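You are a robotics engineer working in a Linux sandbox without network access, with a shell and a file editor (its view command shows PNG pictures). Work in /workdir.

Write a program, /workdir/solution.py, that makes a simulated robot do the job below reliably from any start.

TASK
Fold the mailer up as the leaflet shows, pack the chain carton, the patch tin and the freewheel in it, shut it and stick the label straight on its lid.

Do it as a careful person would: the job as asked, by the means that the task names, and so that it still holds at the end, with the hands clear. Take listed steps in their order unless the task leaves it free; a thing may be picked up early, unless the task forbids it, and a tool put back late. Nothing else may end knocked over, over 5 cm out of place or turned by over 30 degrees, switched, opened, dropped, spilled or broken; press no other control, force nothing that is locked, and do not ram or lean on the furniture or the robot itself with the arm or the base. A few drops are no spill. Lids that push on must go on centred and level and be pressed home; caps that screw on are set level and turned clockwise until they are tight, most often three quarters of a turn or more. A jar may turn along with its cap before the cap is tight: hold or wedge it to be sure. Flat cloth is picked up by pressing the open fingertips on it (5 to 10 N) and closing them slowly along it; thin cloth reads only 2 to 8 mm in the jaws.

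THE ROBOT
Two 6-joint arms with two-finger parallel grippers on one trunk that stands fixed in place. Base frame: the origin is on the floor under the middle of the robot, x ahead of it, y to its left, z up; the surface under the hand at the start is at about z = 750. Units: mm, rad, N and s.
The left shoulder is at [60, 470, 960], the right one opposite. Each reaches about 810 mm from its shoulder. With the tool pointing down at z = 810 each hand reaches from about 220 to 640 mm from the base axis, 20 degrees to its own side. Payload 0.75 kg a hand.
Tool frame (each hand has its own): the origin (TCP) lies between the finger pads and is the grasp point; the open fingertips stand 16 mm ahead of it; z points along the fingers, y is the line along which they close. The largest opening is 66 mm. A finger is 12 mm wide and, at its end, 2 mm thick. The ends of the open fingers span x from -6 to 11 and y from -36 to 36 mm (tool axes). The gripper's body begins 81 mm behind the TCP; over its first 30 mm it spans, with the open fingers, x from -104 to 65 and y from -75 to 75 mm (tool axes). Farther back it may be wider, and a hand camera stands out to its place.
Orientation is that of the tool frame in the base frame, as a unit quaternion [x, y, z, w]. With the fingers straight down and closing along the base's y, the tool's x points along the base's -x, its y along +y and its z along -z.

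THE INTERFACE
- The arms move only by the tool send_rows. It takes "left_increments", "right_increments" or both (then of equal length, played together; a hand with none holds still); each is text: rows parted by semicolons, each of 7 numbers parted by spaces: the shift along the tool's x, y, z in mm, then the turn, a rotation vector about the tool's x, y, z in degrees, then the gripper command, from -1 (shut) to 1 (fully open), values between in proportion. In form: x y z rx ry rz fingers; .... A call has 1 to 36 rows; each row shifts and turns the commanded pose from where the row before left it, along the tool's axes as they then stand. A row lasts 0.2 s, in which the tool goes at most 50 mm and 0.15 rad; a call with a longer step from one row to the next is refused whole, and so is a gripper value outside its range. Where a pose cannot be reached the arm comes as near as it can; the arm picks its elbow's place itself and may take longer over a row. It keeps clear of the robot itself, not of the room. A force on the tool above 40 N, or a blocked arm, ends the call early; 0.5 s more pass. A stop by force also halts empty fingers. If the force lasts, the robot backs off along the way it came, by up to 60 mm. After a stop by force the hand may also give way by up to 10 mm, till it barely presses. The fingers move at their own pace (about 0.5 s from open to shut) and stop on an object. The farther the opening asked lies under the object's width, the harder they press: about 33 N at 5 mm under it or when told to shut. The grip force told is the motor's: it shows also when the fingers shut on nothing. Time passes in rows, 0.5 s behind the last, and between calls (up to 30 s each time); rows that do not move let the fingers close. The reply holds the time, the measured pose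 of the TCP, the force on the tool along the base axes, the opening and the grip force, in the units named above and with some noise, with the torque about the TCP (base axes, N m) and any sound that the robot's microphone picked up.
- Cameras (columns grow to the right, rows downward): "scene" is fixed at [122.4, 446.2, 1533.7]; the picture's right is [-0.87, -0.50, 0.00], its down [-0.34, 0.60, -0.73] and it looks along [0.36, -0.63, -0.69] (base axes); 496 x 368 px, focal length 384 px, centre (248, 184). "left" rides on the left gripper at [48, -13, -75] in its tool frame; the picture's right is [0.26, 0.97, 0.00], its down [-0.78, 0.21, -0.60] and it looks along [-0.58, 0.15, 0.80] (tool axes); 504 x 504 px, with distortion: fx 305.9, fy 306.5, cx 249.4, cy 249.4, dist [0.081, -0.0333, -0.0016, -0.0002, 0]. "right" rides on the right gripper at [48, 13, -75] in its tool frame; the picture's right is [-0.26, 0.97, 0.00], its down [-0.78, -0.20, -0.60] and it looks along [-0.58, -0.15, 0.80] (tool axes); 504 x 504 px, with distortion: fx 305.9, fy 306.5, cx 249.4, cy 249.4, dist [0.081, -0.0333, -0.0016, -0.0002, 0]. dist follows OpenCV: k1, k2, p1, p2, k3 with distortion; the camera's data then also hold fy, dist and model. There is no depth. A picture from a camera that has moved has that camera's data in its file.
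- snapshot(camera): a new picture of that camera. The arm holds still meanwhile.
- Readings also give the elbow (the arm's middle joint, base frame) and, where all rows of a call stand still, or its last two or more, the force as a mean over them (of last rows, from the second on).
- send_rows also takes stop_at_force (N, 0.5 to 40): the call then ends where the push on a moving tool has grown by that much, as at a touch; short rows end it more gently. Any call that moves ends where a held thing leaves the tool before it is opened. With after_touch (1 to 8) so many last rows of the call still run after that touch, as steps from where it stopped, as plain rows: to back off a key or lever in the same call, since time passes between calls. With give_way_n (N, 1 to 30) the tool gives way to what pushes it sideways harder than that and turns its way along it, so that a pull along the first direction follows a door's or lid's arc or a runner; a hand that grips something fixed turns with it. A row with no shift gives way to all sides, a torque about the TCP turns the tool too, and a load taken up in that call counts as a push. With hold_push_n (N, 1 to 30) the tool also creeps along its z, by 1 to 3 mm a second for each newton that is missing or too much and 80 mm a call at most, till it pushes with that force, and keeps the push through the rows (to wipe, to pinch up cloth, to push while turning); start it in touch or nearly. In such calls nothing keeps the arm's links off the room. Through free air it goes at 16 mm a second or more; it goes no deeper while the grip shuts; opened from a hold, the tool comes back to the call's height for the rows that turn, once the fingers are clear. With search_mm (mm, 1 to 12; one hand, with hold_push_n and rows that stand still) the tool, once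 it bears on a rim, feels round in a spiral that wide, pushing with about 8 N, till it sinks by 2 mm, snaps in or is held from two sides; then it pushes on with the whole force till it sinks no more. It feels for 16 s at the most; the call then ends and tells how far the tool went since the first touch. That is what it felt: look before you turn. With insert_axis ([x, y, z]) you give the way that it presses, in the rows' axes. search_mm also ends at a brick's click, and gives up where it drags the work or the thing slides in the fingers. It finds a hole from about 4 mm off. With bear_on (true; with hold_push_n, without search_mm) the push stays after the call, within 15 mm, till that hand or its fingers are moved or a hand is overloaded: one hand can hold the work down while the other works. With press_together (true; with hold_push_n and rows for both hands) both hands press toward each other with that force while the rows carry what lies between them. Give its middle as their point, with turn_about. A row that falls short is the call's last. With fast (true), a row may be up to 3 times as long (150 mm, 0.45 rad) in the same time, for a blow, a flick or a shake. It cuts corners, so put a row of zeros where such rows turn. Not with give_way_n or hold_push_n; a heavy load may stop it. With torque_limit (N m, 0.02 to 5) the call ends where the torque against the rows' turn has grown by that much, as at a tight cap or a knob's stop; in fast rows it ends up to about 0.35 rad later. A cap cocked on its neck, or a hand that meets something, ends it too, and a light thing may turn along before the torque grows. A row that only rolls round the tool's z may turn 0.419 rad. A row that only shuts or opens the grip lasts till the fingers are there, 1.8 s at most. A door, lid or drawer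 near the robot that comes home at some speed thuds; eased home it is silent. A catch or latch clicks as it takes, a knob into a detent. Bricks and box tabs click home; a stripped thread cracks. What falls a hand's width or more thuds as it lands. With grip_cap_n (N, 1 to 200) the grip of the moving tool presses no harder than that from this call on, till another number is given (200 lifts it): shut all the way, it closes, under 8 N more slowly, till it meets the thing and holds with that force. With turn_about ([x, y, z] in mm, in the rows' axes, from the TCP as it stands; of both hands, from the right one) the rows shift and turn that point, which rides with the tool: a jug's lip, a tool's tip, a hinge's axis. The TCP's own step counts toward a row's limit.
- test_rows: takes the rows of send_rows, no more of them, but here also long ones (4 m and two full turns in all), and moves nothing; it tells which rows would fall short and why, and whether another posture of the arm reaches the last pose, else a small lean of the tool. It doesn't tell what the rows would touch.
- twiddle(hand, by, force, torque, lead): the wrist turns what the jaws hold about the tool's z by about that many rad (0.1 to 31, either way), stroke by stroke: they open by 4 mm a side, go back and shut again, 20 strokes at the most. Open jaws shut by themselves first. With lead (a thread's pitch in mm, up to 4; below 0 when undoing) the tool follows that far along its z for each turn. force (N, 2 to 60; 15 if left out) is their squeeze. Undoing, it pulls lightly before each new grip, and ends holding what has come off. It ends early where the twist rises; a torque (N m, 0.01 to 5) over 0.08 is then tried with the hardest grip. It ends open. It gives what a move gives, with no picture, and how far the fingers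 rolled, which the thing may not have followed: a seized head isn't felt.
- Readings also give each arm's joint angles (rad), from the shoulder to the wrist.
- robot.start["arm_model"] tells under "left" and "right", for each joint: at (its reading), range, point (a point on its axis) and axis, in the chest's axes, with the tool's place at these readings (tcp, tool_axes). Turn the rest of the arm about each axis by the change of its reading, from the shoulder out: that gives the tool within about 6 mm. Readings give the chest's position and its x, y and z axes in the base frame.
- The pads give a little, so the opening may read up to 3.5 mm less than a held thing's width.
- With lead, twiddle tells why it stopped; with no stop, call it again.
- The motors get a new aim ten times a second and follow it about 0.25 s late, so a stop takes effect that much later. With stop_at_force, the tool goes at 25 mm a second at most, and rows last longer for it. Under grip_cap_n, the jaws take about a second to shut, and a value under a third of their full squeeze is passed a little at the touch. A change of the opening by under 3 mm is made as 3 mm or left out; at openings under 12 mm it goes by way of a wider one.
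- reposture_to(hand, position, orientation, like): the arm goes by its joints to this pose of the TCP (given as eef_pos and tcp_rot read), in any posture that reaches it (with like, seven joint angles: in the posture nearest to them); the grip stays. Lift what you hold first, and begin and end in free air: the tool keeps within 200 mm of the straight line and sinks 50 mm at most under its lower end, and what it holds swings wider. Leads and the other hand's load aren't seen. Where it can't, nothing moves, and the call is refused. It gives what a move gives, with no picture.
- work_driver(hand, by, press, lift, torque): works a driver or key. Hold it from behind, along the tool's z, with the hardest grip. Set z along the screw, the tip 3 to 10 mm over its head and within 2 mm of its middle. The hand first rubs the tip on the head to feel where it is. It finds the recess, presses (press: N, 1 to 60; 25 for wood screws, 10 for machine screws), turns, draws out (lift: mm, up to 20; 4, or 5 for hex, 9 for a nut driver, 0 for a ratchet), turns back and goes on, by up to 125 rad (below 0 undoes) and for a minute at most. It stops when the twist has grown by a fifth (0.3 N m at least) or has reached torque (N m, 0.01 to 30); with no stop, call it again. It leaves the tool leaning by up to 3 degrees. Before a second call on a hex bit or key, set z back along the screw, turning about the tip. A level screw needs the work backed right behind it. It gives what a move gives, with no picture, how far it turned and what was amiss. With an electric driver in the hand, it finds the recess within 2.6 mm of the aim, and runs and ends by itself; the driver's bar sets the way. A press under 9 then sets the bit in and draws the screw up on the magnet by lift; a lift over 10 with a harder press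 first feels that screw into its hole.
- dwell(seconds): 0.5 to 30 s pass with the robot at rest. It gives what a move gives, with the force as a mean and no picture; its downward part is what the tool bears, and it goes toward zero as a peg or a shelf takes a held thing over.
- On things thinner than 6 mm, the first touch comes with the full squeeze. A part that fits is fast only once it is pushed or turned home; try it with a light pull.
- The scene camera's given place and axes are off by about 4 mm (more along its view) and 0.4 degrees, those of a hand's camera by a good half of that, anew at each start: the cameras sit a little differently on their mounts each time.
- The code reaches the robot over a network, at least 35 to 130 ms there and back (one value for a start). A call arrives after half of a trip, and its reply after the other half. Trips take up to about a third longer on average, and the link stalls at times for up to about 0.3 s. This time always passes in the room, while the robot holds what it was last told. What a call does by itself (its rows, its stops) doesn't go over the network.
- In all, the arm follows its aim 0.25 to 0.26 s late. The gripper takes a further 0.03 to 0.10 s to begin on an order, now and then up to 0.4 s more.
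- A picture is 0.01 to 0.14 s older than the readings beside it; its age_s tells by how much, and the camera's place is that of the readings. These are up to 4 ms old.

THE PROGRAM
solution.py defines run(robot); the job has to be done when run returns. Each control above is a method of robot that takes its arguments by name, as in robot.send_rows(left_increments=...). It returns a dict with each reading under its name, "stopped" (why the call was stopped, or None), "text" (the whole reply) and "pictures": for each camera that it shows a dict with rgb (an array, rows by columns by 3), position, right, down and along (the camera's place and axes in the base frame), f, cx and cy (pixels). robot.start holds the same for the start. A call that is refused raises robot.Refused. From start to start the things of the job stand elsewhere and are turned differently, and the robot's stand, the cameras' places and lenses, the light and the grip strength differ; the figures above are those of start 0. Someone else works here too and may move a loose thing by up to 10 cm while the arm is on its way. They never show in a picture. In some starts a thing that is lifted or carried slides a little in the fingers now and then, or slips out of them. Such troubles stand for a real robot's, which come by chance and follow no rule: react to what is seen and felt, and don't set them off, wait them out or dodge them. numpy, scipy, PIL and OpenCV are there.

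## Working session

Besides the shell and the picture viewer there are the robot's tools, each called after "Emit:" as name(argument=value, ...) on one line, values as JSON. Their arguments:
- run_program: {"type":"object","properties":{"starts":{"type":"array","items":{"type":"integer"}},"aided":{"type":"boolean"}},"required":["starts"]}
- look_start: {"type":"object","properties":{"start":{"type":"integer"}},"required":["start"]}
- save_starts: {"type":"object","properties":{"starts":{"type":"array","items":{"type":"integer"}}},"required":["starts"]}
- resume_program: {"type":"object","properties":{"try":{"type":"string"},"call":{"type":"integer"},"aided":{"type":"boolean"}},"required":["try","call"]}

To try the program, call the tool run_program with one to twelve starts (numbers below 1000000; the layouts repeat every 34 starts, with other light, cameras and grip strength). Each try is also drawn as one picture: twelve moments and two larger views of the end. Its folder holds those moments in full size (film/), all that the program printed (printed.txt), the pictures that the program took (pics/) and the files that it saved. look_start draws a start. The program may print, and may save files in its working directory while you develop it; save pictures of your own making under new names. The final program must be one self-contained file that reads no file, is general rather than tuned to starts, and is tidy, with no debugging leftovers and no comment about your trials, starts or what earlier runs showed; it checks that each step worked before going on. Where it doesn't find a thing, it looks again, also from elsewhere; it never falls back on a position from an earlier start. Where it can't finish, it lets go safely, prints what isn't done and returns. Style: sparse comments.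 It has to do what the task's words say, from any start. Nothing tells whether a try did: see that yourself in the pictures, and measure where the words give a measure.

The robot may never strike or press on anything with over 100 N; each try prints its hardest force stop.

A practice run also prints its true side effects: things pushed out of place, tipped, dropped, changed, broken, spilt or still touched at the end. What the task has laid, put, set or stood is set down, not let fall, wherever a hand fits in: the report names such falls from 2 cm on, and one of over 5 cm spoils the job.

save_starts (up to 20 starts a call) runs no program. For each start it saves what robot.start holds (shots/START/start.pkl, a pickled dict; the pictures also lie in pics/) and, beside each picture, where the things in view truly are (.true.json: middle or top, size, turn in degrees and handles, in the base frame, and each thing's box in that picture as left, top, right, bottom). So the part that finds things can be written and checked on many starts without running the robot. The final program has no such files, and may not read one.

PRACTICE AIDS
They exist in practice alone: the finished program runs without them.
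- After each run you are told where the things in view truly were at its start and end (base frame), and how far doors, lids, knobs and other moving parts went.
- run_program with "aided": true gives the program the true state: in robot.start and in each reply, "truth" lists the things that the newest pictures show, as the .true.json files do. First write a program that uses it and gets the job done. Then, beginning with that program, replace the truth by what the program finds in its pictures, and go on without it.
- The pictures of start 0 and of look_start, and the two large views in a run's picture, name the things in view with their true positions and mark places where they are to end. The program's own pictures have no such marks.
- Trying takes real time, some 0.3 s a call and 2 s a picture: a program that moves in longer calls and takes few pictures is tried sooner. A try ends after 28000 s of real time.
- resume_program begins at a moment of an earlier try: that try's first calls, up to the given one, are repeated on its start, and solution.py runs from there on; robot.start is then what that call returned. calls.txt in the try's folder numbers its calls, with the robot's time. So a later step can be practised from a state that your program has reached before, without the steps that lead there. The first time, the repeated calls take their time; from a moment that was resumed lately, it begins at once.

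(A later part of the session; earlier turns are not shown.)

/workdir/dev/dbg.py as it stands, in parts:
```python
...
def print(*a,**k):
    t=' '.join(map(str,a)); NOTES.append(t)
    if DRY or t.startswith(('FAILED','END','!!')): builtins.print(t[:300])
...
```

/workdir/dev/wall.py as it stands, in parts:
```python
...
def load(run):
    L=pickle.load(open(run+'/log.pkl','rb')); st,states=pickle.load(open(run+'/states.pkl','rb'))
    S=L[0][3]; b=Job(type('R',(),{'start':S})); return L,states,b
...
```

```bash
cd /workdir; cat dev/txt.py; python - <<'EOF'
import pickle
for r,ns in (('110_start130',(438,439,440)),('110_start125',(445,446,542,543,544,545)),('110_start126',(460,461))):
    L=pickle.load(open('runs/%s/log.pkl'%r,'rb'))
    for n,a,k,rep in L:
        if n in ns: print(r,n,[x[:-11] for x in k if x.endswith('ments')],[l[:330] for l in rep['text'].split('\n') if not l.startswith(('left','right','chest','clock'))],rep.get('right_joint angles'),rep.get('right_eef_pos'))
EOF
for r in runs/10[57]_* runs/110_*; do grep -m1 -A1 " tuck r" $r/notes.txt | sed -E 's/ +/ /g; s/\[ /[/g; s/(LBE|LFE|RBE|RFE|BW|LOW|ROW|LIW|RIW|LWT|RWT|FW|LLW|RLW)[0-9]+ ?//g; s/stops so.*//; s/r \[[^]]*\]//' | tr '\n' '|'; echo ${r:5}; done | grep tuck
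```

```text
import pickle,sys
L=pickle.load(open(sys.argv[1]+'/log.pkl','rb'))
skip=('clock','left_','right_','chest','left joints','right joints','taken')
for i,(n,k,r) in enumerate(L):
    x=[l for l in r['text'].split('\n') if not l.startswith(skip)]
    if x or r.get('stopped'): print(i,n,r.get('stopped'),x)
110_start130 438 ['right'] [] [1.194, 0.569, 0.0, 1.41, -0.515, 1.054, -0.182] [330.1, -20.2, 883.6]
110_start130 439 ['right'] [] [1.312, 0.609, 0.0, 1.562, -0.956, 0.984, 0.272] [320.1, -16.2, 860.7]
110_start130 440 ['right'] [] [1.133, 0.63, 0.0, 1.344, -0.185, 1.124, -0.414] [306.6, -21.3, 852.8]
110_start125 445 ['right'] [] [1.19, 0.604, 0.0, 1.349, -0.513, 1.054, -0.222] [337.1, -6.9, 884.3]
110_start125 446 ['right'] [] [1.306, 0.641, 0.0, 1.508, -0.956, 0.974, 0.23] [326.8, -3.2, 860.0]
110_start125 542 ['left'] [] [1.372, 0.682, 0.0, 1.667, -1.257, 1.091, -2.517] [319.3, -36.8, 840.7]
110_start125 543 ['right'] [] [1.41, 0.674, 0.0, 1.686, -1.216, 1.15, -2.471] [302.3, -45.8, 842.1]
110_start125 544 ['left'] [] [1.41, 0.672, 0.0, 1.688, -1.216, 1.15, -2.471] [302.1, -46.0, 842.5]
110_start125 545 ['right'] ['stops so far: 1, the hardest at 40 N', "stopped in row 4 (right hand): the force on the tool passed its limit at 40 N (the readings are from after the stop) (hand on the robot's body); the commanded pose is now the measured one"] [1.407, 0.661, 0.0, 1.686, -1.21, 1.164, -2.492] [303.8, -47.9, 848.5]
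110_start126 460 ['right'] [] [1.408, 1.049, 0.0, 1.026, -0.969, 1.709, -2.702] [297.3, -28.0, 828.6]
110_start126 461 ['right'] [] [1.41, 1.047, 0.0, 1.026, -0.969, 1.709, -2.702] [296.9, -27.9, 828.7]
450 tuck  e[-0.6 0.2 4.7] F[-9 1 1] w38 [364 -38 751 y-90 t0] L52 TF115 |451 tuck  e[-1.8 -0.4 1.4] F[-1 -4 4] w38 [364 -38 751 y-90 t0] L68 TF115 |105_start100
416 tuck  e[-0.5 1.2 4.4] F[-10 2 1] w39 [367 -25 751 y-92 t0] L51 TF121 |417 tuck  e[0.1 3.8 3. ] F[3 -1 6] w36 [367 -25 751 y-92 t0] L64 TF126 |105_start101
450 tuck  e[-0.1 -0.3 4.6] F[-10 1 0] w38 [364 -44 751 y-94 t0] L51 TF115 |451 tuck  e[-1.5 -0.2 4.6] F[1 -4 6] w38 [364 -43 751 y-94 t0] L64 TF116 |105_start103
420 tuck  e[-0.5 -1.4 4.2] F[-11 -1 3] w38 [357 -31 751 y-92 t0] L51 TF116 |421 tuck  e[-1.5 -2.1 0.3] F[-3 -6 4] w38 [358 -31 751 y-92 t0] L69 TF116 |105_start104
470 tuck  e[-0.7 1.5 5.4] F[-10 1 1] w38 [348 -27 751 y-92 t0] L50 TF118 |471 tuck  e[-1.2 4. 3.5] F[-1 -2 6] w38 [348 -27 751 y-92 t0] L64 TF123 |105_start105
453 tuck  e[-1.4 -1.2 4.3] F[-10 2 2] w38 [368 -33 751 y-91 t0] L53 TF116 |454 tuck  e[-2.3 0.2 2.4] F[-3 -3 4] w38 [370 -34 751 y-90 t0] L67 TF116 |105_start106
447 tuck  e[-1.2 -1.1 4.8] F[-10 -1 2] w38 [365 -32 751 y-92 t0] L52 TF116 |448 tuck  e[-1.5 -2.5 2. ] F[-3 -3 3] w38 [367 -32 751 y-92 t0] L67 TF113 |105_start107
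457 tuck  e[-3.1 -1.5 3.4] F[-9 -1 2] w39 [363 -41 751 y-90 t0] L52 TF116 |458 tuck  e[-3.2 -2.5 1.4] F[-1 -5 4] w38 [363 -40 751 y-90 t0] L69 TF116 |105_start109
445 tuck  e[-1. -0.2 2.4] F[-10 2 1] w39 [356 -35 751 y-90 t0] L52 TF118 |446 tuck  e[-0.4 3.2 3.6] F[-1 -1 5] w38 [356 -35 751 y-90 t0] L64 TF123 |105_start111
457 tuck  e[-2.3 -0.2 6.5] F[-9 -1 2] w38 [363 -32 751 y-93 t0] L50 TF116 |458 tuck  e[-3.1 -1.8 2. ] F[-1 -6 5] w38 [363 -32 751 y-93 t0] L69 TF116 |107_start112
431 tuck  e[-0.4 2.9 5.6] F[-11 1 1] w38 [357 -30 751 y-94 t0] L49 TF123 |432 tuck  e[-1.4 4.1 6.8] F[-1 -2 5] w38 [357 -30 751 y-94 t0] L62 TF124 |107_start113
439 tuck  e[-2.4 0.3 13.8] F[-8 0 2] w39 [344 -25 751 y-86 t0] L44 TF116 |440 tuck  e[-4.9 -2.2 11.9] F[-1 -6 6] w39 [346 -23 751 y-86 t0] L63 TF116 |107_start114
422 tuck  e[-1.1 1.2 14.2] F[-8 -2 3] w38 [368 -33 751 y-94 t0] L44 TF116 |423 tuck  e[-2.8 -1.9 8.6] F[0 -6 5] w38 [369 -32 751 y-94 t0] L64 TF116 |107_start117
431 tuck  e[-0.4 3.5 11.8] F[-11 3 2] w38 [362 -24 751 y-91 t0] L46 TF121 |432 tuck  e[-1.1 4.9 11.5] F[-1 -2 6] w38 [362 -24 751 y-91 t0] L58 TF125 |107_start118
491 tuck  e[-1.2 -2.3 3.2] F[-12 1 2] w39 [377 -32 751 y-94 t0] L52 TF116 |492 tuck  e[-1. -2.1 0.4] F[-4 -5 4] w38 [377 -32 751 y-94 t0] L69 TF116 |107_start120
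453 tuck  e[-0.3 1.2 5.6] F[-11 2 1] w38 [359 -36 751 y-93 t0] L49 TF122 |454 tuck  e[-0.6 2.4 5.1] F[-2 -2 6] w38 [359 -36 751 y-93 t0] L62 TF124 |110_start122
441 tuck  e[-1.5 1.6 4.9] F[-13 2 1] w38 [359 -25 751 y-88 t0] L50 TF120 |442 tuck  e[-0.7 3.3 3.6] F[1 -3 7] w38 [359 -25 751 y-88 t0] L64 TF123 |110_start123
490 tuck  e[-0.3 0.1 4.7] F[-9 1 2] w38 [354 -25 751 y-91 t0] L50 TF121 |491 tuck  e[-0.3 2.1 4. ] F[-2 -3 6] w39 [354 -25 751 y-91 t0] L63 TF124 |110_start124
445 tuck  e[-1.3 5.1 12.7] F[-10 1 1] w38 [353 -22 751 y-90 t0] L41 TF121 |446 tuck  e[-2.5 6.5 11.7] F[-1 -1 6] w38 [353 -22 751 y-90 t0] L57 TF127 |110_start125
429 tuck  e[-1.7 -1.5 5.5] F[-10 -2 3] w38 [369 -26 751 y-93 t0] L51 TF116 |430 tuck  e[-1.9 -3.4 1.3] F[0 -5 5] w38 [369 -26 751 y-93 t0] L70 TF116 |110_start126
491 tuck  e[-0.7 1.3 5.7] F[-10 1 1] w38 [365 -25 751 y-92 t0] L49 TF120 |492 tuck  e[-1.3 2.7 4.2] F[-2 -2 6] w38 [365 -25 751 y-92 t0] L63 TF124 |110_start127
475 tuck  e[-2.9 0.6 10.9] F[-11 1 1] w38 [349 -26 751 y-89 t0] L46 TF115 |476 tuck  e[-3.5 2.4 11.9] F[-3 -2 5] w38 [349 -26 751 y-89 t0] L58 TF122 |110_start128
454 tuck  e[-1.1 2.4 3.4] F[-5 0 -1] w38 [360 -28 751 y-92 t0] L47 TF122 |455 tuck  e[-0.7 3.8 3.6] F[0 -1 6] w37 [360 -28 751 y-92 t0] L63 TF125 |110_start129
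438 tuck  e[-2.4 3.3 11.5] F[-9 1 0] w37 [346 -34 751 y-90 t0] L44 TF122 |439 tuck  e[-3.8 4.5 11.8] F[-4 -1 6] w37 [346 -34 751 y-90 t0] L58 TF127 |110_start130
456 tuck  e[-4.7 0.4 10.2] F[-10 1 1] w38 [354 -22 751 y-90 t0] L47 TF114 |457 tuck  e[-5.5 1. 10.5] F[-4 -2 6] w38 [354 -22 751 y-90 t0] L60 TF119 |110_start131
451 tuck  e[-0.8 -2.3 5.5] F[-10 0 3] w38 [376 -28 751 y-92 t0] L51 TF115 |452 tuck  e[-1. -2.8 1.1] F[-3 -4 5] w38 [376 -27 751 y-92 t0] L70 TF115 |110_start154
```

```bash
cd /workdir; wc -l src/*; cat src/a_core.py
```

```text
  222 src/a_core.py
  118 src/b_flat.py
  247 src/c_bot.py
   88 src/d_box.py
  183 src/e_eye.py
  409 src/f_fold.py
  154 src/g_lid.py
  265 src/h_pack.py
  162 src/i_label.py
  189 src/j_job.py
 2037 total
import re
from collections import namedtuple
from contextlib import suppress
from functools import cached_property
from itertools import product

import cv2
import numpy as np
from scipy.ndimage import gaussian_filter1d
from scipy.optimize import least_squares
from scipy.spatial.transform import Rotation as Rot

TABLE = 750.0
HANDS = ('left', 'right')
SIDE = {'left': -1, 'right': 1}
JOINTS = [0, 1, 3, 4, 5, 6]
EX, EY, EZ = np.eye(3)


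class Failed(Exception):
    pass


def vec(*v):
    return np.array(v, float)


def unit(v):
    v = np.asarray(v, float)
    return v / np.linalg.norm(v)


def sind(deg):
    return np.sin(np.radians(deg))


def cosd(deg):
    return np.cos(np.radians(deg))


def expm(w):
    a = np.sqrt(w @ w)
    if a < 1e-12:
        return np.eye(3)
    x, y, z = w / a
    K = np.array([[0, -z, y], [z, 0, -x], [-y, x, 0]])
    return np.eye(3) + np.sin(a) * K + (1 - np.cos(a)) * K @ K


def logm(R):
    return Rot.from_matrix(R).as_rotvec()


def rot(axis, deg):
    return expm(unit(axis) * np.radians(deg))


def frame(z, y):
    z = unit(z)
    y = unit(np.asarray(y, float) - z * np.dot(y, z))
    return np.column_stack([np.cross(y, z), y, z])


def cross(a, b):
    return a[..., [1, 2, 0]] * b[..., [2, 0, 1]] - a[..., [2, 0, 1]] * b[..., [1, 2, 0]]


DOWN = frame(-EZ, EY)
TIP = vec(4.7, 0, 16)
# The gripper's bulk behind its fingertips, as boxes in the tool's axes
BULK = np.array([((-25, -76, -117), (21, 76, -90)), ((-120, -23, -157), (-70, 23, -110)),
                 ((-80, -38, -215), (30, 38, -117)), ((20, -28, -112), (64, 28, -88))], float)
TRUNK_EDGE = np.array([(x, y, z) for x, z in ((178, 838), (178, 808), (148, 838)) for y in range(-600, 600, 12)], float)


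def gap(p, R, points):
    """The least distance of points from the bulk of a hand at a pose."""
    local = ((points - p) @ R)[:, None]
    return np.linalg.norm(local - np.clip(local, BULK[:, 0], BULK[:, 1]), axis=2).min()


class Arm:
    """Kinematics of one arm. Poses are those of the point between the fingertips."""
    STIFFNESS = vec(150, 320, 330, 50, 115, 30) * 1000

    def __init__(self, name, start):
        self.name = name
        m = start['arm_model'][name]
        self.at = np.array(m['at'])[JOINTS]
        self.limits = np.array(m['range'])[JOINTS]
        self.axes = np.array([unit(m['axis'][j]) for j in JOINTS])
        self.points = np.array(m['point'])[JOINTS] + vec(0, 0, round(start['chest position'][2]))
        self.tcp = np.array(m['tcp']) + vec(0, 0, round(start['chest position'][2]))
        self.tool = Rot.from_matrix(np.array(m['tool_axes']).T).as_matrix()
        self.offset = np.zeros(6)
        self.mount = np.zeros(6)
        self.balance = np.ones(3)
        self.read(start)
        self.opening = 66.0
        self.settle()

    def settle(self):
        """Take the measured pose as the commanded one."""
        self.cmd, self.push = self.raw, np.zeros(3)
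        self.goal = self.q.copy()
        self.lag = np.zeros(6)

    def stall(self):
        """Take it that the command has stopped short where the arm is."""
        self.goal = self.q.copy()
        self.cmd = self.fk(self.q - self.lag)[:2]

    def fk(self, q):
        R, t = np.eye(3), np.zeros(3)
        axes, points = np.empty((6, 3)), np.empty((6, 3))
        for j in range(6):
            axes[j], points[j] = R @ self.axes[j], R @ self.points[j] + t
            Q = expm(axes[j] * (q[j] - self.at[j]))
            R, t = Q @ R, Q @ (t - points[j]) + points[j]
        p = R @ self.tcp + t
        return p, R @ self.tool, cross(axes, p - points).T, axes.T

    def true(self, q):
        p, R, Jp, Jr = self.fk(q + self.offset)
        return p + R @ TIP, R, Jp + cross(Jr.T, R @ TIP).T, Jr

    def ik(self, p, R, q):
        q = q.copy()
        for _ in range(40):
            p0, R0, Jp, Jr = self.true(q)
            e = np.r_[p - p0, 200 * logm(R @ R0.T)]
            if np.abs(e).max() < .02:
                break
            J = np.vstack([Jp, 200 * Jr])
            d = np.linalg.solve(J.T @ J + np.eye(6), J.T @ e)
            q += d * min(1, .3 / np.abs(d).max())
        return q, np.abs(e).max()

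    def posture(self, p, R):
        """Joint angles for a pose, with the elbow up and the wrist unflipped; None if out of reach."""
        for roll in (0, 2, -2):
            q, miss = self.ik(p, R, vec(np.arctan2(*(p - self.points[0])[1::-1]), .4, 1.3, 0, 1.2, roll))
            if q[4] < 0:
                q[3:] = q[3] + np.pi, -q[4], q[5] + np.pi
            q[3:] = (q[3:] + np.pi) % (2 * np.pi) - np.pi
            if miss < 1 and self.within(q):
                return q
        return None

    def within(self, q):
        return (q > self.limits[:, 0] + .03).all() and (q < self.limits[:, 1] - .03).all()

    def read(self, reply):
        n = self.name
        self.raw = np.array(reply[n + '_eef_pos']), Rot.from_quat(reply[n + '_tcp_rot']).as_matrix()
        q = np.array(reply[n + '_joint angles'])[JOINTS]
        p, _, Jp, _ = self.fk(q)
        self.q = q + Jp.T @ np.linalg.solve(Jp @ Jp.T + 3e3 * np.eye(3), self.raw[0] - p)
        self.width = reply[n + '_gripper_width']
        self.force = np.array(reply[n + '_force'])

    @property
    def pose(self):
        return self.true(self.q)[:2]

    @property
    def aim(self):
        return self.true(self.goal)[:2]

    def friction(self, q):
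        """How far the joints rest off their command after turning up and after turning down."""
        p, R = self.fk(q)[:2]
        reach = np.linalg.norm((p - 200 * R[:, 2] - self.points[1])[:2]) - 450
        return vec(-2.5, -11 + .028 * reach, -8, -2, 0, -3) / 1000, vec(2.5, 27 + .075 * reach, 7.5, 2, 7, 3) / 1000

    def trim(self, gain):
        """Put a miss in free air down to the command, so that the next row makes up for it."""
        p0, R0 = self.fk(self.goal)[:2]
        p1, R1 = self.fk(self.goal + gain * (self.q - self.goal))[:2]
        self.cmd = self.cmd[0] + p1 - p0, R1 @ R0.T @ self.cmd[1]

    def row(self, q, opening, push):
        """One row towards joint angles q, leading each joint by its friction and by what it takes to push."""
        lo, hi = self.friction(q)
        self.lag = np.clip(self.lag - (q - self.goal) * (hi - lo) / .004, lo, hi)
        self.goal, self.opening, self.push = q, opening, push
        p1, R1 = self.fk(q - self.lag + push @ self.true(q)[2] / self.STIFFNESS)[:2]
        p0, R0 = self.cmd
        shift, turn = R0.T @ (p1 - p0), logm(R0.T @ R1)
        shift *= min(1, 49.5 / max(np.linalg.norm(shift), 1e-9))
        turn *= min(1, .148 / max(np.linalg.norm(turn), 1e-9))
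        row = np.round(np.r_[shift, np.degrees(turn), opening / 33 - 1], 3)
        self.cmd = p0 + R0 @ row[:3], R0 @ expm(np.radians(row[3:6]))
        return ' '.join('%.3f' % x for x in row)


def camera_pose(pic):
    R = np.column_stack([pic['right'], pic['down'], pic['along']])
    return np.array(pic['position'], float), Rot.from_matrix(R).as_matrix()


def project(pic, X, pose):
    c = (np.asarray(X, float) - pose[0]) @ pose[1]
    z = np.maximum(c[..., 2], 1e-3)
    x, y = c[..., 0] / z, c[..., 1] / z
    if 'dist' in pic:
        k1, k2, p1, p2, k3 = pic['dist']
        r2 = np.minimum(x * x + y * y, 2.0)
        k = 1 + k1 * r2 + k2 * r2 ** 2 + k3 * r2 ** 3
        x, y = x * k + 2 * p1 * x * y + p2 * (r2 + 2 * x * x), y * k + p1 * (r2 + 2 * y * y) + 2 * p2 * x * y
    return np.clip(np.stack([pic['f'] * x + pic['cx'], pic.get('fy', pic['f']) * y + pic['cy']], -1), -9999, 9999)


def sample(img, px):
    px = px.astype(np.float32)
    shape = px.shape[:-1]
    px = px.reshape(shape[0], -1, 2)
    return cv2.remap(img, px[..., 0], px[..., 1], cv2.INTER_LINEAR).reshape(shape + img.shape[2:])


def nudge(pose, x):
    return pose[0] + x[:3], expm(x[3:6]) @ pose[1]
```

```bash
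cd /workdir; cat src/g_lid.py; cat src/j_job.py
```

```text
class Closer(Folder):
    def on_panel(self, s, panel, u, v, n, folds):
        """A point n off a panel's inside, given on the flat blank, and the panel's axes."""
        t, R = panel_frames(self.box, {**self.folds, **folds})[panel]
        return t + R @ vec(s * u, v, CARD / 2 + n), R

    def side_grip(self, s, panel, u, v, flip, folds, n=0):
        """Fingers from the side, closing across a panel. The right hand dips, so that it passes over the label feeder."""
        p, R = self.on_panel(s, panel, u, v, n, folds)
        dip = np.clip(36 * R[2, 1], 0, 18) * (s == 1)
        return p, R @ frame(-s * EX * cosd(dip) - EY * sind(dip), s * flip * EZ)

    def on_flap(self, s, **folds):
        return self.side_grip(s, 'flap', 66, 264, -1, folds)

    def pinch(self, s, grip, opening):
        p, R = grip
        self.reach(s, (p - 90 * R[:, 2], R, opening), 150)
        self.do(s, [(p - 25 * R[:, 2],)], 20)
        self.do(s, [(p,), (None, None, 0)], 10, rest=4)
        self.note('pinch')
        self.check_pinch(s)

    def let_go(self, s, opening):
        p, R = self.arms[HAND[s]].aim
        self.do(s, [(None, None, opening, 0 * EZ), (None,), (None,), (p - 25 * R[:, 2],)], 10)
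        self.do(s, [(p - 90 * R[:, 2],)], 25)

    def stages(self, **folds):
        count = int(max(abs(a - self.folds[name]) for name, a in folds.items()) / 8) + 1
        stages = [{name: self.folds[name] + (a - self.folds[name]) * (i + 1) / count for name, a in folds.items()} for i in range(count)]
        self.folds.update(folds)
        return stages

    def with_flap(self, s, **folds):
        """The stages of a fold, and for each the pose of the hand that keeps its present grip on the flap."""
        p, R = self.on_flap(s)
        off, stages = (self.arms[HAND[s]].aim[0] - p) @ R, self.stages(**folds)
        return stages, [(p + R @ off, R) for p, R in (self.on_flap(s, **x) for x in stages)]

    def guide_flap(self, s, **folds):
        self.do(s, self.with_flap(s, **folds)[1], 10, rest=1)
        self.note('guide')

    def bend_lid_back(self):
        """Make room over the tray for packing."""
        def grip(**folds):
            return self.side_grip(-1, 'lid', 120, 190, 1, folds)

        self.steady_by_side(1)
        self.pinch(-1, grip(), 40)
        self.do(-1, [grip(**x) for x in self.stages(lid=-62)], 10)
        self.wait(6)
        self.do(-1, [grip(**x) for x in self.stages(lid=-30)], 10)
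        self.let_go(-1, 30)
        self.free_side(1)
        self.sense(1, -1)
        if self.folds['lid'] > -12:
            raise Failed('the lid has sprung back')

    def behind_wing(self, s, angle, **folds):
        """The front finger's tip is on the outside of the wing."""
        u, n = 82 + 40 * cosd(angle) + 2 * sind(angle), 40 * sind(angle) - 2 * cosd(angle)
        R = self.side_grip(s, 'lid', 0, 0, 1, {'lid': -3})[1]
        return self.on_panel(s, 'lid', u, 187, n, folds)[0] - s * R[:, 1] * 31, R, 62

    def turn_wing(self, s, top):
        p, R, opening = self.behind_wing(s, -28)
        self.reach(s, (p - 60 * R[:, 2], R, opening), 150)
        self.do(s, [(p,)] + [self.behind_wing(s, a) for a in np.linspace(-10, top, 10)], 8, rest=1)
        self.note('wing')

    def crease_wing(self, s):
        self.turn_wing(s, 125)
        self.do(s, [(*self.side_grip(s, 'lid', 45, 187, 1, {}, n), w) for n, w in ((7, 38), (6, 16))], 4, rest=3)
        self.note('wing')
        self.wait(12)
        self.do(s, [self.behind_wing(s, 125), self.behind_wing(s, 95)], 10)
        self.let_go(s, 62)
        self.folds[HAND[s] + ' wing'] = 96
        self.check(HAND[s] + ' wing', 78, s)

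    def enter_wings(self):
        self.turn_wing(1, 100)
        self.folds['right wing'] = 100
        stages, way = self.with_flap(-1, lid=36, flap=80)
        self.move(5, rest=1, left=way, right=[self.behind_wing(1, 100, **x) for x in stages])
        self.note('wings in')
        self.let_go(1, 62)
        self.folds.update({'left wing': 89, 'right wing': 89})
        self.check('right wing', 68, 1)

    def astride(self, **folds):
        """One fingertip on the lid and one on the flap, so that closing them bends the flap in."""
        a, b = (self.on_panel(1, panel, -12, v, -CARD / 2, folds)[0] for panel, v in (('lid', 195), ('flap', 266)))
        return (a + b) / 2, frame(np.cross(self.box.R[:, 0], b - a), b - a), np.linalg.norm(b - a)

    def on_lid(self, **folds):
        R = self.tool(1, 0, -8, 90)
        return self.on_panel(1, 'lid', -12, 195, -CARD / 2, folds)[0] + R[:, 1] * 30, R, 60

    def tuck(self):
        self.guide_flap(-1, lid=50, flap=98)
        p, R, opening = self.astride(flap=92)
        self.reach(1, (p - 50 * R[:, 2], R, 66), 200)
        self.do(1, [(p,), (None, None, opening)], 8, rest=2)
        self.note('astride')
        self.let_go(-1, 9)
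        self.note('free')
        self.back_stop()
        self.do(1, [(*self.astride(**x), self.towards(1, 0, 3, 0)) for x in self.stages(lid=51, flap=120)], 3, rest=3)
        self.note('tuck')
        self.do(1, [self.astride(**x) for x in self.stages(lid=68)], 4, rest=1)
        self.note('tuck')
        self.folds['lid'] = 78
        self.do(1, [(*self.on_lid(), -3 * EZ)], 4, rest=1)
        self.note('tuck')

    def back_stop(self):
        """The left fingers stand behind the box, so that pushing on the flap doesn't slide it away."""
        R = self.tool(-1, 36, 16, 94)
        u = next((u for u in (12, 24, 36, 48) if self.arms['left'].posture(self.at(-1, u, 84, 47), R) is not None), 60)
        self.reach(-1, (self.at(-1, 130, 86, 50), R, 0), 100)
        self.do(-1, [(self.at(-1, u, 82, 47),)], 20)
        self.do(-1, [(self.at(-1, u, 64, 47), None, None, self.towards(1, 0, -3, 0))], 5, rest=1)
        self.note('free')

    def shut(self):
        if self.folds['lid'] < 72:
            self.pinch(1, self.on_flap(1), 40)
            self.guide_flap(1, lid=8, flap=50)
            self.sense(-1)
            self.crease_wing(-1)
            self.pinch(-1, self.on_flap(-1), 24)
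            self.let_go(1, 24)
            self.sense(1)
            self.enter_wings()
            self.tuck()
        else:
            self.back_stop()
            p, R, opening = self.on_lid(lid=self.folds['lid'] - 12)
            self.reach(1, (p, R, opening), 150)
        self.do(1, [self.on_lid(**x) for x in self.stages(lid=90, flap=90)] + [(None, None, None, -12 * EZ)], 5, rest=2)
        self.note('shut')
        self.do(-1, [(self.arms['left'].aim[0] + self.towards(-1, 24, 18, 13), None, None, 0 * EZ)], 12)
        self.wait(5)
        self.do(1, [(None, None, None, 0 * EZ), self.on_lid(lid=50)], 10)
        edges = [Edges(view) for view in self.check('lid', 85, 1, -1)]
        self.folds.update({'left wing': 89, 'right wing': 89})
        for h, angle in product(HANDS, range(-15, 50, 4)):
            if outline_score(edges, self.box, {**self.folds, h + ' wing': angle}) > outline_score(edges, self.box, self.folds) + 14:
                raise Failed('a wing of the lid sticks out')


class Job(Labeller):
    def __init__(self, robot):
        super().__init__(robot)
        self.spot, self.ready = None, False

    def gauge(self, views, guess, reach, turn):
        """Measure the flat blank from several postures, and with it how the arms' readings are off."""
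        shots, place = [], None
        for h, postures in views.items():
            for q in postures:
                self.swing(**{h: [q]})
                found = measure_blank(self.look(h), *((place, 75, 14) if place else (guess, reach, turn)))
                if found:
                    shots.append(found[0])
                    place = place or found[1]
            self.swing(**{h: [PARK]})
        if min(sum(view.arm is arm for view, _, _ in shots) for arm in self.arms.values()) < 2:
            raise Failed('the flat mailer is not to be seen')
        self.box, self.misfit = calibrate(shots, place)
        for arm in self.arms.values():
            arm.settle()

    def find_blank(self, guess):
        for q in FIRST_VIEWS['right'][1::-1] + FIRST_VIEWS['right'][2:]:
            self.swing(right=[q])
            found = measure_blank(self.look('right'), guess, 120, 30)
            if found:
                self.box = locate(found[0])
                return
        raise Failed('the flat mailer is not to be seen')

    def slide_blank(self, spot):
        """Slide the flat blank to a spot with a fingertip of each hand."""
        left = min(vec((-120, 85, 4), (-190, 0, 4), (-120, -85, 4)),
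                   key=lambda p: self.from_shoulder(-1, self.box(p)) + 3 * max(290 - self.box(p)[0], 0) - p[1] / 2)
        miss = spot.xyt - self.box.xyt
        miss[:2] += 4 * unit(miss[:2])
        places = [Place(*(self.box.xyt + miss * f)) for f in np.linspace(0, 1, 6)]
        ways = {HAND[s]: [(at(p), self.leaning(s, at(p))) for at in places] for s, p in ((-1, left), (1, (115, 85, 4)))}
        self.hop(110, **{h: (way[0][0] + 20 * EZ, way[0][1], 0) for h, way in ways.items()})
        self.move(10, **{h: [way[0], (None, None, None, -7 * EZ)] for h, way in ways.items()})
        self.move(10, 3, 1, **{h: way[1:] for h, way in ways.items()})
        self.go(25, **{h: [(None, None, None, 0 * EZ), (way[-1][0] + 60 * EZ,), (way[-1][0] + 90 * EZ, None, 66)] for h, way in ways.items()})

    def lay_out(self):
        """Clear the table and draw the flat blank to the spot that both hands reach."""
        self.swing(left=[PARK], right=[PARK])
        if not self.box:
            self.gauge(dict(reversed(FIRST_VIEWS.items())), Place(340, -150, -np.pi / 2), 160, 50)
        else:
            self.find_blank(self.box)
        feeder = self.find_label().flat(grid(np.linspace(-30, 100, 8), (-60, 60)).reshape(-1, 2))
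        self.swing(right=[PARK])
        views = self.survey()
        back, self.left_edge = room_behind(views, self.items.values()), table_end(views, np.arange(280, 600, 3), np.arange(200, 440, 3))
        x = min(back - 298, 348)
        y = (feeder[:, 1] + np.interp(feeder[:, 0] - x, (25, 90, 130), (335, 275, 200))).max()
        self.spot = Place(x, np.clip(y, -25, 10), -np.pi / 2)
        self.note('room %d %d %d spot %s' % (back, self.left_edge, self.wall, self.spot.origin))
        for attempt in range(6):
            self.clear_table(self.spot)
            self.swing(left=[PARK], right=[PARK])
            miss = self.spot.xyt - self.box.xyt
            if -5 < miss[0] < 6 and abs(miss[1]) < 9 and abs(miss[2]) < np.radians(2.5):
                return self.gauge({h: CLOSE_VIEWS + (STAND_BY,) for h in HANDS}, self.box, 60, 12)
            self.slide_blank(self.spot)
            self.swing(left=[PARK], right=[PARK])
            self.find_blank(self.spot)
            self.note('drawn')
        raise Failed('the flat mailer does not slide into place')

    def centre(self):
        """Slide the mailer back to its spot if it has wandered: by its rolled wall, or under a fingertip of each hand."""
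        for attempt in range(3):
            miss, shut = self.box.xyt - self.spot.xyt, self.folds['lid'] > 72
            near = max(-10, 322 - self.spot.xyt[0]) < miss[0] < 13 and abs(miss[1]) < 20 and abs(miss[2]) < np.radians(6)
            if near or self.label_pinch or self.label_laid or 12 < self.folds['lid'] and not shut:
                return
            self.back_off()
            sides = (1,) if self.rolled[1] and not shut else (-1, 1)
            for s in sides:
                if shut:
                    self.hold(s, 70, -5, (35, 5, -130), LID + 2, 8)
                elif self.rolled[1]:
                    self.hold_side(s, push=0)
                else:
                    self.hold(s, *(45, 4, (15, -15, 177)) if self.folds[HAND[s] + ' outer'] > 10 else (125, 0, (25, 0, -130)), push=8)
            places = course(self.box, self.spot)[1:]
            grips = {HAND[s]: self.arms[HAND[s]].aim for s in sides}
            self.move(10, 3, 1, **{h: [(at(self.box.local(p)), at.R @ self.box.R.T @ R) for at in places] for h, (p, R) in grips.items()})
            self.box = self.spot
            self.back_off()
            self.sense(1, -1)
            self.note('centred')

    def back_off(self):
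        """Let go and draw the hands back along their fingers, the one that holds the mailer down last."""
        self.put_back()
        for h in sorted(HANDS, key=lambda h: h not in self.busy):
            arm, springy = self.arms[h], self.squeezed[SIDE[h]] and not self.rolled[SIDE[h]]
            arm.opening = 0 if h == 'right' and self.label_pinch else 66 if springy else min(arm.width + 18, 66)
            step = -15 if arm.pose[0][2] < TABLE + 230 else 0
            rows = '; '.join('0 0 %d 0 0 0 %.3f' % (z, arm.opening / 33 - 1) for z in [0] * 3 + [step] * (4 + springy) + [0])
            for attempt in range(3):
                self.update(self.robot.send_rows(**{h + '_increments': rows}, grip_cap_n=200))
                if not self.reply['stopped']:
                    break
            arm.settle()
        self.stand_by(*[-1] if self.label_pinch else [1, -1])

    def work(self, step, *args, loose=(), tries=4):
        """Do a step. After a mishap let go, look at what has become of things, and go on from there."""
        for attempt in range(tries):
            try:
                if attempt:
                    self.back_off()
                    self.look_again(loose, attempt)
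                if self.ready:
                    self.centre()
                return step(*args)
            except Failed as trouble:
                self.note('!! %s %s: %s' % (step.__name__, args, trouble))
                if attempt == tries - 1:
                    raise

    def look_again(self, loose, attempt):
        self.items = {}
        if self.ready:
            self.sense(*[-1] if self.label_pinch else [1, -1], loose=loose)
        if self.rolled[-1] and self.folds['lid'] < -12 and len(self.packed) < len(ITEMS):
            self.look_inside()
        elif self.ready and not self.rolled[-1] and attempt > 1:
            self.clear_table(self.spot)

    def fold(self):
        self.work(self.lay_out, tries=6)
        self.ready = True
        for s in (1, -1):
            self.work(self.fold_back_ear, s, loose=[HAND[s] + ' back ear'])
        front = ['front', 'left front ear', 'right front ear']
        self.work(self.raise_front, loose=front)
        self.work(self.overfold_front, loose=front)
        for s in (-1, 1):
            self.work(self.fold_front_ear, s, loose=front)
        for s, roll in ((1, self.roll_right_side), (-1, self.roll_left_side)):
            self.work(self.lift_side, s, loose=[HAND[s] + ' outer', HAND[s] + ' inner'])
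            self.clicks = 0
            self.work(roll, loose=[HAND[s] + ' outer'] + ['back', 'left back ear'] * (s == 1))

    def fill(self):
        self.spot = Place(350, *self.spot.xyt[1:])
        self.work(self.bend_lid_back)
        self.items = {}
        for name in ITEMS:
            self.work(self.pack, name, tries=7)

    def close(self):
        self.work(self.shut, loose=['left wing', 'right wing'])

    def label(self):
        self.spot = Place(372, *self.spot.xyt[1:])
        self.work(self.stick_label)
        self.inspect_label()

    def give_up(self):
        with suppress(Exception):
            if self.label_pinch:
                self.return_label()
        self.label_pinch = None
        with suppress(Exception):
            self.put_back()
        with suppress(Exception):
            self.back_off()


def run(robot):
    job = Job(robot)
    stages = {'folded': job.fold, 'packed': job.fill, 'shut': job.close, 'labelled': job.label}
    for name, stage in list(stages.items()):
        try:
            stage()
        except Exception as trouble:
            job.give_up()
            print('Stopped, as %s. Not done: the mailer is not %s.' % (trouble, ', not '.join(stages)))
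            return
        del stages[name]
    print('The mailer is folded, packed, shut and labelled.')
```

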